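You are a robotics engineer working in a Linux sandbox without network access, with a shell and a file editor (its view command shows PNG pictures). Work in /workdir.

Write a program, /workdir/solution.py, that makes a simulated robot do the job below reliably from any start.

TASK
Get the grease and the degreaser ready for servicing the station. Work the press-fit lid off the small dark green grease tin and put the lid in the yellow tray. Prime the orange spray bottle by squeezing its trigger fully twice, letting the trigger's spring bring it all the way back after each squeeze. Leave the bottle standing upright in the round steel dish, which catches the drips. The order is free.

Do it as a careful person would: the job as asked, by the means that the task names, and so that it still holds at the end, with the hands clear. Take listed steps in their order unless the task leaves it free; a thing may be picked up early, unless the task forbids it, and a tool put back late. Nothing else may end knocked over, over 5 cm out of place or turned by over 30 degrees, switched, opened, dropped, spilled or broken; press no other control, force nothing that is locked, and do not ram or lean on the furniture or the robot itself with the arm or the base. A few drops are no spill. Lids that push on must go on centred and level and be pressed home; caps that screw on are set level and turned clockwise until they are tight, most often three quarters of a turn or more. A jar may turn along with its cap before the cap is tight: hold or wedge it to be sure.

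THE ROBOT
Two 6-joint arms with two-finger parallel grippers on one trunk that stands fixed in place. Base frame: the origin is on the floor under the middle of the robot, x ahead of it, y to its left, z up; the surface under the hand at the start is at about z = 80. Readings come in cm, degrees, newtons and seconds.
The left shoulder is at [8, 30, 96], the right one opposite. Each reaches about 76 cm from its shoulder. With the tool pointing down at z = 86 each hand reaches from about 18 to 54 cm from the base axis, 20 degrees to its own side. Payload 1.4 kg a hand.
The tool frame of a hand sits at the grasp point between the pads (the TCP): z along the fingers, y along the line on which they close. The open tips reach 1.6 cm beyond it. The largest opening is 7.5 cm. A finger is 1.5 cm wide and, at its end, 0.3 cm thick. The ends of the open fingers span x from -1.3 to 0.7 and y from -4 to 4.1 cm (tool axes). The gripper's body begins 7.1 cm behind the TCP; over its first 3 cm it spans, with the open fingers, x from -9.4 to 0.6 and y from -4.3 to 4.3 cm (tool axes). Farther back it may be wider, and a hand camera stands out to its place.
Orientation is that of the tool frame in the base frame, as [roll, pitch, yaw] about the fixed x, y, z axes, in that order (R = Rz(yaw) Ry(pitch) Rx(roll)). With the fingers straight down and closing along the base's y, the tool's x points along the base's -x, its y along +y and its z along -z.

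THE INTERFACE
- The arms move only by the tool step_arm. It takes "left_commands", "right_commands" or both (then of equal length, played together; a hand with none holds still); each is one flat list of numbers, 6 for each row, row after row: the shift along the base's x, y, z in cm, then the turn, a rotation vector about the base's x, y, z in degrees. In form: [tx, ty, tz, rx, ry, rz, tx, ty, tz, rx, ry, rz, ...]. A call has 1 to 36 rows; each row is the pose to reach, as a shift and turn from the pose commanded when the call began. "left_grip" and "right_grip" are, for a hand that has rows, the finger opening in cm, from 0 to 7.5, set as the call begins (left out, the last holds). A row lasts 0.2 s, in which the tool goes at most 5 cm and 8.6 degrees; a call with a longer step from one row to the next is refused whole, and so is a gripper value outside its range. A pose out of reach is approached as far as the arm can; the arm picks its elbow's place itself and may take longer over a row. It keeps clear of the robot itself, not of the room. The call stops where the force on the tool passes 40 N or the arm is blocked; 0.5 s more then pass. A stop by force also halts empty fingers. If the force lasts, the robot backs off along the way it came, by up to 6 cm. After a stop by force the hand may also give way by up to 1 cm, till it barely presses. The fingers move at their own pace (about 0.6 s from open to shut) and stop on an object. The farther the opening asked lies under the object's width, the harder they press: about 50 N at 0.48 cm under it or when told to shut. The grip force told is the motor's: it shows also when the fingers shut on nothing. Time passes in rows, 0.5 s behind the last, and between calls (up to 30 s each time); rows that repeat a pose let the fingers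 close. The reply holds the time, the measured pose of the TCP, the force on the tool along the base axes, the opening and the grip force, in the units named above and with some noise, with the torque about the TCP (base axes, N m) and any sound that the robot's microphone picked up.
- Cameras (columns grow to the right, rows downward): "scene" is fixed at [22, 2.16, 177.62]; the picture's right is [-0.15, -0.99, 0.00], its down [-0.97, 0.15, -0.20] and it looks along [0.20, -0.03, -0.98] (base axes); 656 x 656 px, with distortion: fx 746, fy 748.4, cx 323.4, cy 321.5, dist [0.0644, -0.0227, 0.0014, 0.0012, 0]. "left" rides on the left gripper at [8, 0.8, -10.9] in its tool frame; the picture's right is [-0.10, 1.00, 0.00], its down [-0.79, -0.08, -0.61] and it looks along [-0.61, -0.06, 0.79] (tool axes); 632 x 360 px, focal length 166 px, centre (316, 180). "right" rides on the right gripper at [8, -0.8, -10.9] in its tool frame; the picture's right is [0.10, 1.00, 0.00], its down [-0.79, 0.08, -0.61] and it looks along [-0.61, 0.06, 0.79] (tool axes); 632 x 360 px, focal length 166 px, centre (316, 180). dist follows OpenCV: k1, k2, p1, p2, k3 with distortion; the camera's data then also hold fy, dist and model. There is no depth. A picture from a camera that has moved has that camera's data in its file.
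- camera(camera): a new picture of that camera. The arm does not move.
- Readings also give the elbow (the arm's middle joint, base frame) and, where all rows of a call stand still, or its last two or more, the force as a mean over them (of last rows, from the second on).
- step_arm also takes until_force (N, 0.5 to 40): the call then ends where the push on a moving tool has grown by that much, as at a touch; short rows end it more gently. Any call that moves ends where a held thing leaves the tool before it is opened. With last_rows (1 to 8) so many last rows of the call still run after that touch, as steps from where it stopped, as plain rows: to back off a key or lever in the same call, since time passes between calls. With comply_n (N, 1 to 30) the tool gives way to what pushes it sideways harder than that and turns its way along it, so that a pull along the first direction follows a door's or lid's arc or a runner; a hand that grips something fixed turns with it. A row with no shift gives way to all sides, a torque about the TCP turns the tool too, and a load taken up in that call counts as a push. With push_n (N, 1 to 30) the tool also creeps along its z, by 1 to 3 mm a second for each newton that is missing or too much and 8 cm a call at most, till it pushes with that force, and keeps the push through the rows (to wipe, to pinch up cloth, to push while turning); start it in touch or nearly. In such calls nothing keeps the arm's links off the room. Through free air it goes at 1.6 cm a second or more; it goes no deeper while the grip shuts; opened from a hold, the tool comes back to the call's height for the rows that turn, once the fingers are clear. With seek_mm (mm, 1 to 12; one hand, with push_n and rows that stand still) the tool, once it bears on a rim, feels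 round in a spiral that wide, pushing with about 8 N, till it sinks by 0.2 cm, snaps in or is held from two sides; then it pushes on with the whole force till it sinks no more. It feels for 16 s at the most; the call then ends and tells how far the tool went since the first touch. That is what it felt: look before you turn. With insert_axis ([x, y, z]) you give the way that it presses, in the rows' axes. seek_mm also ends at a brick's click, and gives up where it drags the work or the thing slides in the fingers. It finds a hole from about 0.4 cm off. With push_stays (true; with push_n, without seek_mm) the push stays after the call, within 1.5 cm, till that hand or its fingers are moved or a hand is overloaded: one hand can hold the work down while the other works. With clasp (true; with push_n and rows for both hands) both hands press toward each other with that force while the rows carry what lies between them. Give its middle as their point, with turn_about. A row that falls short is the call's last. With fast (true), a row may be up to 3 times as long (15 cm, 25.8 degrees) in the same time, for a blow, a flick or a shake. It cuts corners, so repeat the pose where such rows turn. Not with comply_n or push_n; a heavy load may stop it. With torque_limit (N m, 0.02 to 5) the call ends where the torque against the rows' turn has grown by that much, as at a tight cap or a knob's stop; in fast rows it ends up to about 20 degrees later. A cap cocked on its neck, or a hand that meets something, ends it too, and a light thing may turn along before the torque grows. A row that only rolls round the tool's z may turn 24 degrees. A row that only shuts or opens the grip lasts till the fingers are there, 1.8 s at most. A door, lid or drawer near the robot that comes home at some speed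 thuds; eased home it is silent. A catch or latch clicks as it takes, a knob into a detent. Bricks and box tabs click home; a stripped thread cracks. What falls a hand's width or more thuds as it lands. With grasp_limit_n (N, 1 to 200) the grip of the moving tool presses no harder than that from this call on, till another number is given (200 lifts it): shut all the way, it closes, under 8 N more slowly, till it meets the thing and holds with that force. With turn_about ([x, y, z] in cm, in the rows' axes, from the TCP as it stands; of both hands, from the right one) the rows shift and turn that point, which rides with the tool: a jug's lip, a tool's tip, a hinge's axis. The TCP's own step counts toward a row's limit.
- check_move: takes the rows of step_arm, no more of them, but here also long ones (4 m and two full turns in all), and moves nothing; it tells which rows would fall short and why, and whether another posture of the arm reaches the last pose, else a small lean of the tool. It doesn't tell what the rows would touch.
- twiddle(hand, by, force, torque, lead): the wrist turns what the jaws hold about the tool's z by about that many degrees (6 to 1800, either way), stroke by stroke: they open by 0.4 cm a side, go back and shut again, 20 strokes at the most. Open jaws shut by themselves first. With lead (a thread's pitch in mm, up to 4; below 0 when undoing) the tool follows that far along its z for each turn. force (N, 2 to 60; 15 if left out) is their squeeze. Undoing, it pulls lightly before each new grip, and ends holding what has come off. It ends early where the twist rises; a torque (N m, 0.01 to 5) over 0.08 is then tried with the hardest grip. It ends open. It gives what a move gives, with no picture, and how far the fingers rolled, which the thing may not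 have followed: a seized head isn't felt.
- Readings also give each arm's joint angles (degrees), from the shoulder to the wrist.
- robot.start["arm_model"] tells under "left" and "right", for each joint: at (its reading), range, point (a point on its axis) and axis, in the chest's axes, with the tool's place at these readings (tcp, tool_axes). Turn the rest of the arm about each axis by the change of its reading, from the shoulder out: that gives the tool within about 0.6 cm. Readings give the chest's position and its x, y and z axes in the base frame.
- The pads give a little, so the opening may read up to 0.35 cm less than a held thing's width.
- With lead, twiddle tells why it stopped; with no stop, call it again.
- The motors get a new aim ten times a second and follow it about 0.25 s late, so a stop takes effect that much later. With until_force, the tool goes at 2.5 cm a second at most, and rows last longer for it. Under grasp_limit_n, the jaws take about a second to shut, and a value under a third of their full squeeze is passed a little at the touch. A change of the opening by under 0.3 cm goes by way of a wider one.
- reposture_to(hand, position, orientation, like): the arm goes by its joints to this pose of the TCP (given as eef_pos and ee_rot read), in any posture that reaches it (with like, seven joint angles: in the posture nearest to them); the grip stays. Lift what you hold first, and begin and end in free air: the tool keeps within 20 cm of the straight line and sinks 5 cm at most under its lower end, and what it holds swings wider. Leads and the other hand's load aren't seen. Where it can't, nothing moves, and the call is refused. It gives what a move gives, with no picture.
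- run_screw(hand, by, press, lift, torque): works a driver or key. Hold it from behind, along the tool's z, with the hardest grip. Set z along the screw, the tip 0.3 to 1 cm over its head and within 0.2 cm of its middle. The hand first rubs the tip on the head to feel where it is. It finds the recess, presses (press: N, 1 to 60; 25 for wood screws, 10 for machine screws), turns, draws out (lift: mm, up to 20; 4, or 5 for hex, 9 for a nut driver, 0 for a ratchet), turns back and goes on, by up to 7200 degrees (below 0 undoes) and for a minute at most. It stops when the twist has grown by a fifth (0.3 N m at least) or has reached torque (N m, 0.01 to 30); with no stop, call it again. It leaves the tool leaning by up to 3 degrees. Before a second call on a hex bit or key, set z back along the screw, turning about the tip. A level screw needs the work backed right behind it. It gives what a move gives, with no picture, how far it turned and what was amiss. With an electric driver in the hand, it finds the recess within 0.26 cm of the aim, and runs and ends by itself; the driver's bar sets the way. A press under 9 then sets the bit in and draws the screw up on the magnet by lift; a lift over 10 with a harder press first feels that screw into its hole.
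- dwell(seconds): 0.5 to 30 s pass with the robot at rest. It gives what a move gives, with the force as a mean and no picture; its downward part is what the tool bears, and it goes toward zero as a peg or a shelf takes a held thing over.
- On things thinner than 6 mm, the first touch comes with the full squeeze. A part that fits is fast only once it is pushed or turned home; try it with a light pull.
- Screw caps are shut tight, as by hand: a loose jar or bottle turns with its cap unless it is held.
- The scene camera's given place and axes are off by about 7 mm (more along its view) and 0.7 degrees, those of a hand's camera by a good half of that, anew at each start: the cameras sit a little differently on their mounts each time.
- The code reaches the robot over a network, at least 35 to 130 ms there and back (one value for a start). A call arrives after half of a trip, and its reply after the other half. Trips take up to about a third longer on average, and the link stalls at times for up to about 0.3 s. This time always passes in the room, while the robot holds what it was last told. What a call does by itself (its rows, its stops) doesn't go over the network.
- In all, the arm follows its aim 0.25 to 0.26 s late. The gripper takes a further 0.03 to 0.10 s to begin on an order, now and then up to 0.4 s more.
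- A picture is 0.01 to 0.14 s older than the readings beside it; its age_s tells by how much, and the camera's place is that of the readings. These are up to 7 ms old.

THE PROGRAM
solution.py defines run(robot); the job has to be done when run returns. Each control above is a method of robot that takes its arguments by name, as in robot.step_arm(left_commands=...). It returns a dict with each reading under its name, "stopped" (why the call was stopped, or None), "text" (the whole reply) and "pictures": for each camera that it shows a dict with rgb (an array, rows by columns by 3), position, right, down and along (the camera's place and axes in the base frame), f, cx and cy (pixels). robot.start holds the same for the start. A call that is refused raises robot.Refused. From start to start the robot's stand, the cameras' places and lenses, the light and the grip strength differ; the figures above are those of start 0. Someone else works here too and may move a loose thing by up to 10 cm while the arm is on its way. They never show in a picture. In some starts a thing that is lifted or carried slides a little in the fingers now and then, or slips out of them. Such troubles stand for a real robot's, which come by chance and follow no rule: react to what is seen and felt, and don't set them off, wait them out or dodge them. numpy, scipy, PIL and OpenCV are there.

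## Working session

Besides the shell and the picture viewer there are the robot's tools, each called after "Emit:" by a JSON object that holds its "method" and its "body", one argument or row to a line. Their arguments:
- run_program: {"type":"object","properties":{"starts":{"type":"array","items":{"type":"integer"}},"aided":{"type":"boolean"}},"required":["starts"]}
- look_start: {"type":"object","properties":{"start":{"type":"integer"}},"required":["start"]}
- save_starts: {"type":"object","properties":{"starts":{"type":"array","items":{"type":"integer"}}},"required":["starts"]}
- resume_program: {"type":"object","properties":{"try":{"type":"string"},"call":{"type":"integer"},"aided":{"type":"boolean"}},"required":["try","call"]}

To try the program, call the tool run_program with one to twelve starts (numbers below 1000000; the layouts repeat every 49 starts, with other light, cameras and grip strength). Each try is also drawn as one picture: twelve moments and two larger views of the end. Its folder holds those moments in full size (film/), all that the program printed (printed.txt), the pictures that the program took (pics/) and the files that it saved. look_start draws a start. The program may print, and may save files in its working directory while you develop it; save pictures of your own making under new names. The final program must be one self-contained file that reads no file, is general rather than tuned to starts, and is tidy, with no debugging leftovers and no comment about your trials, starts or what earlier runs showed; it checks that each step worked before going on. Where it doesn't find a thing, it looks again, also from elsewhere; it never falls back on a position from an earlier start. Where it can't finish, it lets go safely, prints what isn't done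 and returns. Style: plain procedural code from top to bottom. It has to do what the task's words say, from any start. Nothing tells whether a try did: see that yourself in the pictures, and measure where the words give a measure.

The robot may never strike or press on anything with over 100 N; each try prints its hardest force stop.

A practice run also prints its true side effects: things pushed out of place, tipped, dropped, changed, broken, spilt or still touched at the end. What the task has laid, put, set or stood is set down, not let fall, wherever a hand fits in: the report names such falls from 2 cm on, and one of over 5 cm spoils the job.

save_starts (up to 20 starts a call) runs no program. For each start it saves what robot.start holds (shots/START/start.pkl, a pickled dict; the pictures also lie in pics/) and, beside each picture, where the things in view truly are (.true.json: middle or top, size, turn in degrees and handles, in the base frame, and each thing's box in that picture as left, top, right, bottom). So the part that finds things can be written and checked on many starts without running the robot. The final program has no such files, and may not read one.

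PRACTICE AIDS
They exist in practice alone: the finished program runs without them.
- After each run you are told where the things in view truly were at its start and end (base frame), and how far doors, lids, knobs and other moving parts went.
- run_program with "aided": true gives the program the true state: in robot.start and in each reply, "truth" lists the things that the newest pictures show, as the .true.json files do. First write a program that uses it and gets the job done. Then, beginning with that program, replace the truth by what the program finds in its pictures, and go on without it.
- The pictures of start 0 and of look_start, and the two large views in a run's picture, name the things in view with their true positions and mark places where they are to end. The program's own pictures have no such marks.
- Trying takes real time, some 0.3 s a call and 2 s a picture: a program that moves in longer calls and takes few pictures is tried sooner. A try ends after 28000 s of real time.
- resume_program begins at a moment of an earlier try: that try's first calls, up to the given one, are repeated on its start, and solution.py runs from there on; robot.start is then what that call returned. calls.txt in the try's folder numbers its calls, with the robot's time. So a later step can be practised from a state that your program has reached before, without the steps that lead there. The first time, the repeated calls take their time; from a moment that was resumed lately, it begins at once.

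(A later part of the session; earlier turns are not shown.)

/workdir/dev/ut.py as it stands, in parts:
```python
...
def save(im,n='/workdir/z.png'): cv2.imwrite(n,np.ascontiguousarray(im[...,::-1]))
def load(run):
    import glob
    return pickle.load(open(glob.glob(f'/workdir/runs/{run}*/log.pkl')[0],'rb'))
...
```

```bash
cd /workdir/dev; head -32 ../runs/008_start0/printed.txt | cut -c1-250; python3 - <<'E'
from ut import *
L=load('008'); print([(i,l[0]) for i,l in enumerate(L)][:18])
a=np.vstack([np.hstack([L[7][3],L[9][3]]),np.hstack([L[11][3],L[16][3]])]) if all(L[i][0]!='scene' for i in (7,9,11,16)) else None
idx=[i for i in range(6,17) if L[i][0]=='right']; idx=[idx[1],idx[2],idx[3],idx[-1]]; print(idx)
save(np.vstack([np.hstack([L[idx[0]][3],L[idx[1]][3]]),np.hstack([L[idx[2]][3],L[idx[3]][3]])]))
sc=[l[3][130:400,250:650] for l in L if l[0]=='scene']; print(len(sc))
save(np.vstack([np.hstack(sc[:3]),np.hstack((sc[3:]+sc)[:3])]),'/workdir/z2.png')
E
```

```text
calib left [ 0.12  0.79 -0.35] 0.9878048780487805
calib right [0.19 0.11 0.04] 0.9390243902439024
survey dish 0.81 [ 47.75 -23.25  80.  ] 0.0 {'centre': [48.0, -21.0, 82.1], 'yaw': -90.0, 'tilt': 0}
survey bottle 0.97 [44.87 -6.56 80.  ] 92.0 {'centre': [45.2, -4.2, 91.2], 'yaw': -90.0, 'tilt': 0}
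see#2 t 8.8 r orange [45.72 -6.24 78.96] d [ 0.85  0.32 -1.04] [-5.18  1.23  0.47] 0.99 tip [-1.82  9.36 15.8 ] {'centre': [45.2, -4.2, 91.2], 'yaw': -90.0, 'tilt': 0} {'centre': [45.2, -1.1, 98.0], 'now': -0.0}
see#3 t 13.2 r orange [45.73 -6.42 79.24] d [ 0.01 -0.19  0.28] [0.23 1.77 6.73] 0.97 tip [ 0.59  3.01 15.  ] {'centre': [45.2, -4.2, 91.2], 'yaw': -90.0, 'tilt': 0} {'centre': [45.2, -1.1, 98.0], 'now': -0.0}
see#4 t 15.9 r orange [45.97 -6.4  79.12] d [ 0.24  0.03 -0.11] [ 0.15 -1.03 -1.13] 0.96 tip [-0.06  2.89 15.64] {'centre': [45.2, -4.2, 91.2], 'yaw': -90.0, 'tilt': 0} {'centre': [45.2, -1.1, 98.0], 'now': -0.0}
see#5 t 20.1 r orange [45.86 -6.36 79.18] d [-0.11  0.03  0.06] [-0.08 -0.54 -3.88] 0.90 tip [-0.05  0.99 15.51] {'centre': [45.2, -4.2, 91.2], 'yaw': -90.0, 'tilt': 0} {'centre': [45.2, -1.1, 98.0], 'now': -0.0}
see#6 t 23.3 r orange [45.66 -6.56 79.29] d [-0.2  -0.2   0.11] [-0.33  2.27  2.32] 0.79 tip [ 0.04 -0.8  15.33] {'centre': [45.2, -4.1, 91.2], 'yaw': -90.0, 'tilt': 0} {'centre': [45.2, -1.1, 98.0], 'now': -0.0}
grip       r t 27.0 p [45.72, -5.13, 94.53] F [-2.5, -2.8, 2.5] T [0.09, 0.0, 0.12] w 3.27 38.4 q [46, 22, 137, -67, 132, -4]  
see#7 t 27.0 r orange [45.7  -6.46 79.23] d [ 0.04  0.11 -0.06] [ 0.25 -1.21 -2.15] 0.88 tip [ 0.01 -1.01 15.37] {'centre': [45.2, -4.2, 91.2], 'yaw': -90.0, 'tilt': 0} {'centre': [45.2, -1.1, 98.0], 'now': -0.0}
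   settle right [ 0.08  0.04 -0.36] [ 1.04 -0.74  0.12]
see#8 t 33.1 r orange [45.97 -6.67 85.38] d [ 0.39  0.02 -0.02] [ 0.02 -1.46 -0.24] 0.94 tip [ 0.   -1.   15.35] {'centre': [45.3, -4.3, 97.1], 'yaw': -90.0, 'tilt': 1} {'centre': [45.3, -1.0, 103.8], 'now': -0.0}
survey dish 0.83 [ 47.75 -23.25  80.  ] 0.0 {'centre': [48.0, -21.0, 82.1], 'yaw': -90.0, 'tilt': 0}
   settle right [-0.04  0.33  0.21] [-4.76 -1.97  0.93]
see#10 t 37.6 r orange [ 48.   -22.74  85.87] d [-0.09 -0.01 -0.02] [-0.1   0.26 -1.38] 0.91 tip [ 0.04 -1.01 15.38] {'centre': [48.1, -21.4, 97.9], 'yaw': -91.0, 'tilt': 4} {'centre': [48.4, -18.8, 104.9], 'now': -0.0}
survey dish 0.48 [ 47.75 -22.75  80.  ] 0.0 {'centre': [48.0, -21.0, 82.1], 'yaw': -90.0, 'tilt': 0}
see#12 t 41.4 r orange [ 48.52 -24.59  81.56] d [ 0.01 -0.12  0.  ] [-0.39  0.48  1.43] 0.93 tip [ 0.02 -0.92 15.4 ] {'centre': [48.2, -22.2, 93.4], 'yaw': -89.0, 'tilt': 2} {'centre': [48.2, -19.0, 100.1], 'now': -0.0}
low        r t 41.4 p [48.61, -23.09, 96.9] F [-1.7, -0.8, -1.4] T [-0.02, 0.1, -0.02] w 3.27 38.7 q [12, 4, 151, -62, 96, -5]  
[  0.8    0.22   5.24   2.46 -10.53   0.02]
down       r t 45.6 p [48.69, -23.1, 95.98] F [-2.0, -0.5, 1.9] T [0.07, 0.16, 0.01] w 3.27 38.5 q [12, 6, 152, -64, 96, -4]  
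see#13 t 45.6 r orange [ 48.16 -24.55  80.66] d [-0.29 -0.    0.02] [0.02 1.06 0.31] 0.89 tip [ 0.01 -0.93 15.42] {'centre': [48.1, -22.2, 92.7], 'yaw': -90.0, 'tilt': 2} {'centre': [48.3, -19.0, 99.4], 'now': -0.0}
open       r t 49.7 p [48.71, -23.1, 95.66] F [0.0, -0.2, -1.1] T [0.01, -0.04, -0.04] w 4.76 0.1 q [12, 6, 152, -64, 96, -5]  
see#14 t 49.7 r orange [ 48.12 -24.5   80.59] d [-0.04  0.06 -0.07] [ 1.01 -0.86 -2.74] 0.86 tip [ 0.33 -1.19 15.15] {'centre': [48.0, -22.4, 92.7], 'yaw': -87.0, 'tilt': 1} {'centre': [48.0, -19.4, 99.5], 'now': -0.0}
see#15 t 54.0 r orange [ 48.13 -24.51  80.56] d [ 0.01 -0.02 -0.03] [ 0.16  0.44 10.03] 0.79 tip [-0.39 -1.17 15.29] {'centre': [48.1, -22.4, 92.7], 'yaw': -86.0, 'tilt': 1} {'centre': [48.0, -19.3, 99.5], 'now': -0.0}
back       r t 56.6 p [45.42, -23.56, 97.82] F [3.5, -0.3, -1.0] T [0.0, 0.02, 0.05] w 4.76 0.2 q [14, -4, 158, -62, 101, -3]  
see#16 t 56.6 r orange [ 48.14 -24.47  80.43] d [ 0.01  0.05 -0.13] [ 0.2  -1.57 -4.14] 0.97 tip [-0.03  1.84 17.3 ] {'centre': [47.8, -22.4, 92.6], 'yaw': -86.0, 'tilt': 0} {'centre': [47.6, -19.3, 99.4], 'now': -0.0}
   settle right [-0.1  -0.05 -0.31] [ 0.19 -0.51 -0.16]
see#17 t 60.9 r orange [ 48.3  -24.4   80.49] d [0.15 0.07 0.06] [ 0.01 -0.17 -0.91] 0.96 tip [ 1.42  3.1  15.1 ] {'centre': [47.8, -22.4, 92.6], 'yaw': -86.0, 'tilt': 0} {'centre': [47.6, -19.3, 99.4], 'now': -0.0}
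see#18 t 64.6 r orange [ 48.19 -24.33  80.54] d [-0.11  0.07  0.04] [-0.08  0.57  1.94] 0.86 tip [ 1.51  1.19 15.33] {'centre': [47.8, -22.4, 92.6], 'yaw': -86.0, 'tilt': 0} {'centre': [47.6, -19.3, 99.4], 'now': -0.0}
see#19 t 69.7 r orange [ 48.28 -24.55  80.61] d [ 0.09 -0.21  0.07] [-0.01  0.07  0.59] 0.78 tip [ 1.73 -1.15 15.15] {'centre': [47.9, -22.4, 92.6], 'yaw': -84.0, 'tilt': 0} {'centre': [47.5, -19.4, 99.4], 'now': -0.0}
note       r t 74.5 p [48.31, -22.39, 95.69] F [0.3, 0.3, -1.0] T [-0.14, -0.23, 0.0] w 4.99 29.3 q [11, 6, 152, -64, 91, -5]  ['heard: click']
[(0, 'scene'), (1, 'scene'), (2, 'right'), (3, 'right'), (4, 'right'), (5, 'right'), (6, 'right'), (7, 'right'), (8, 'right'), (9, 'scene'), (10, 'right'), (11, 'scene'), (12, 'right'), (13, 'right'), (14, 'right'), (15, 'right'), (16, 'right'), (17, 'right')]
[7, 8, 10, 16]
6
```

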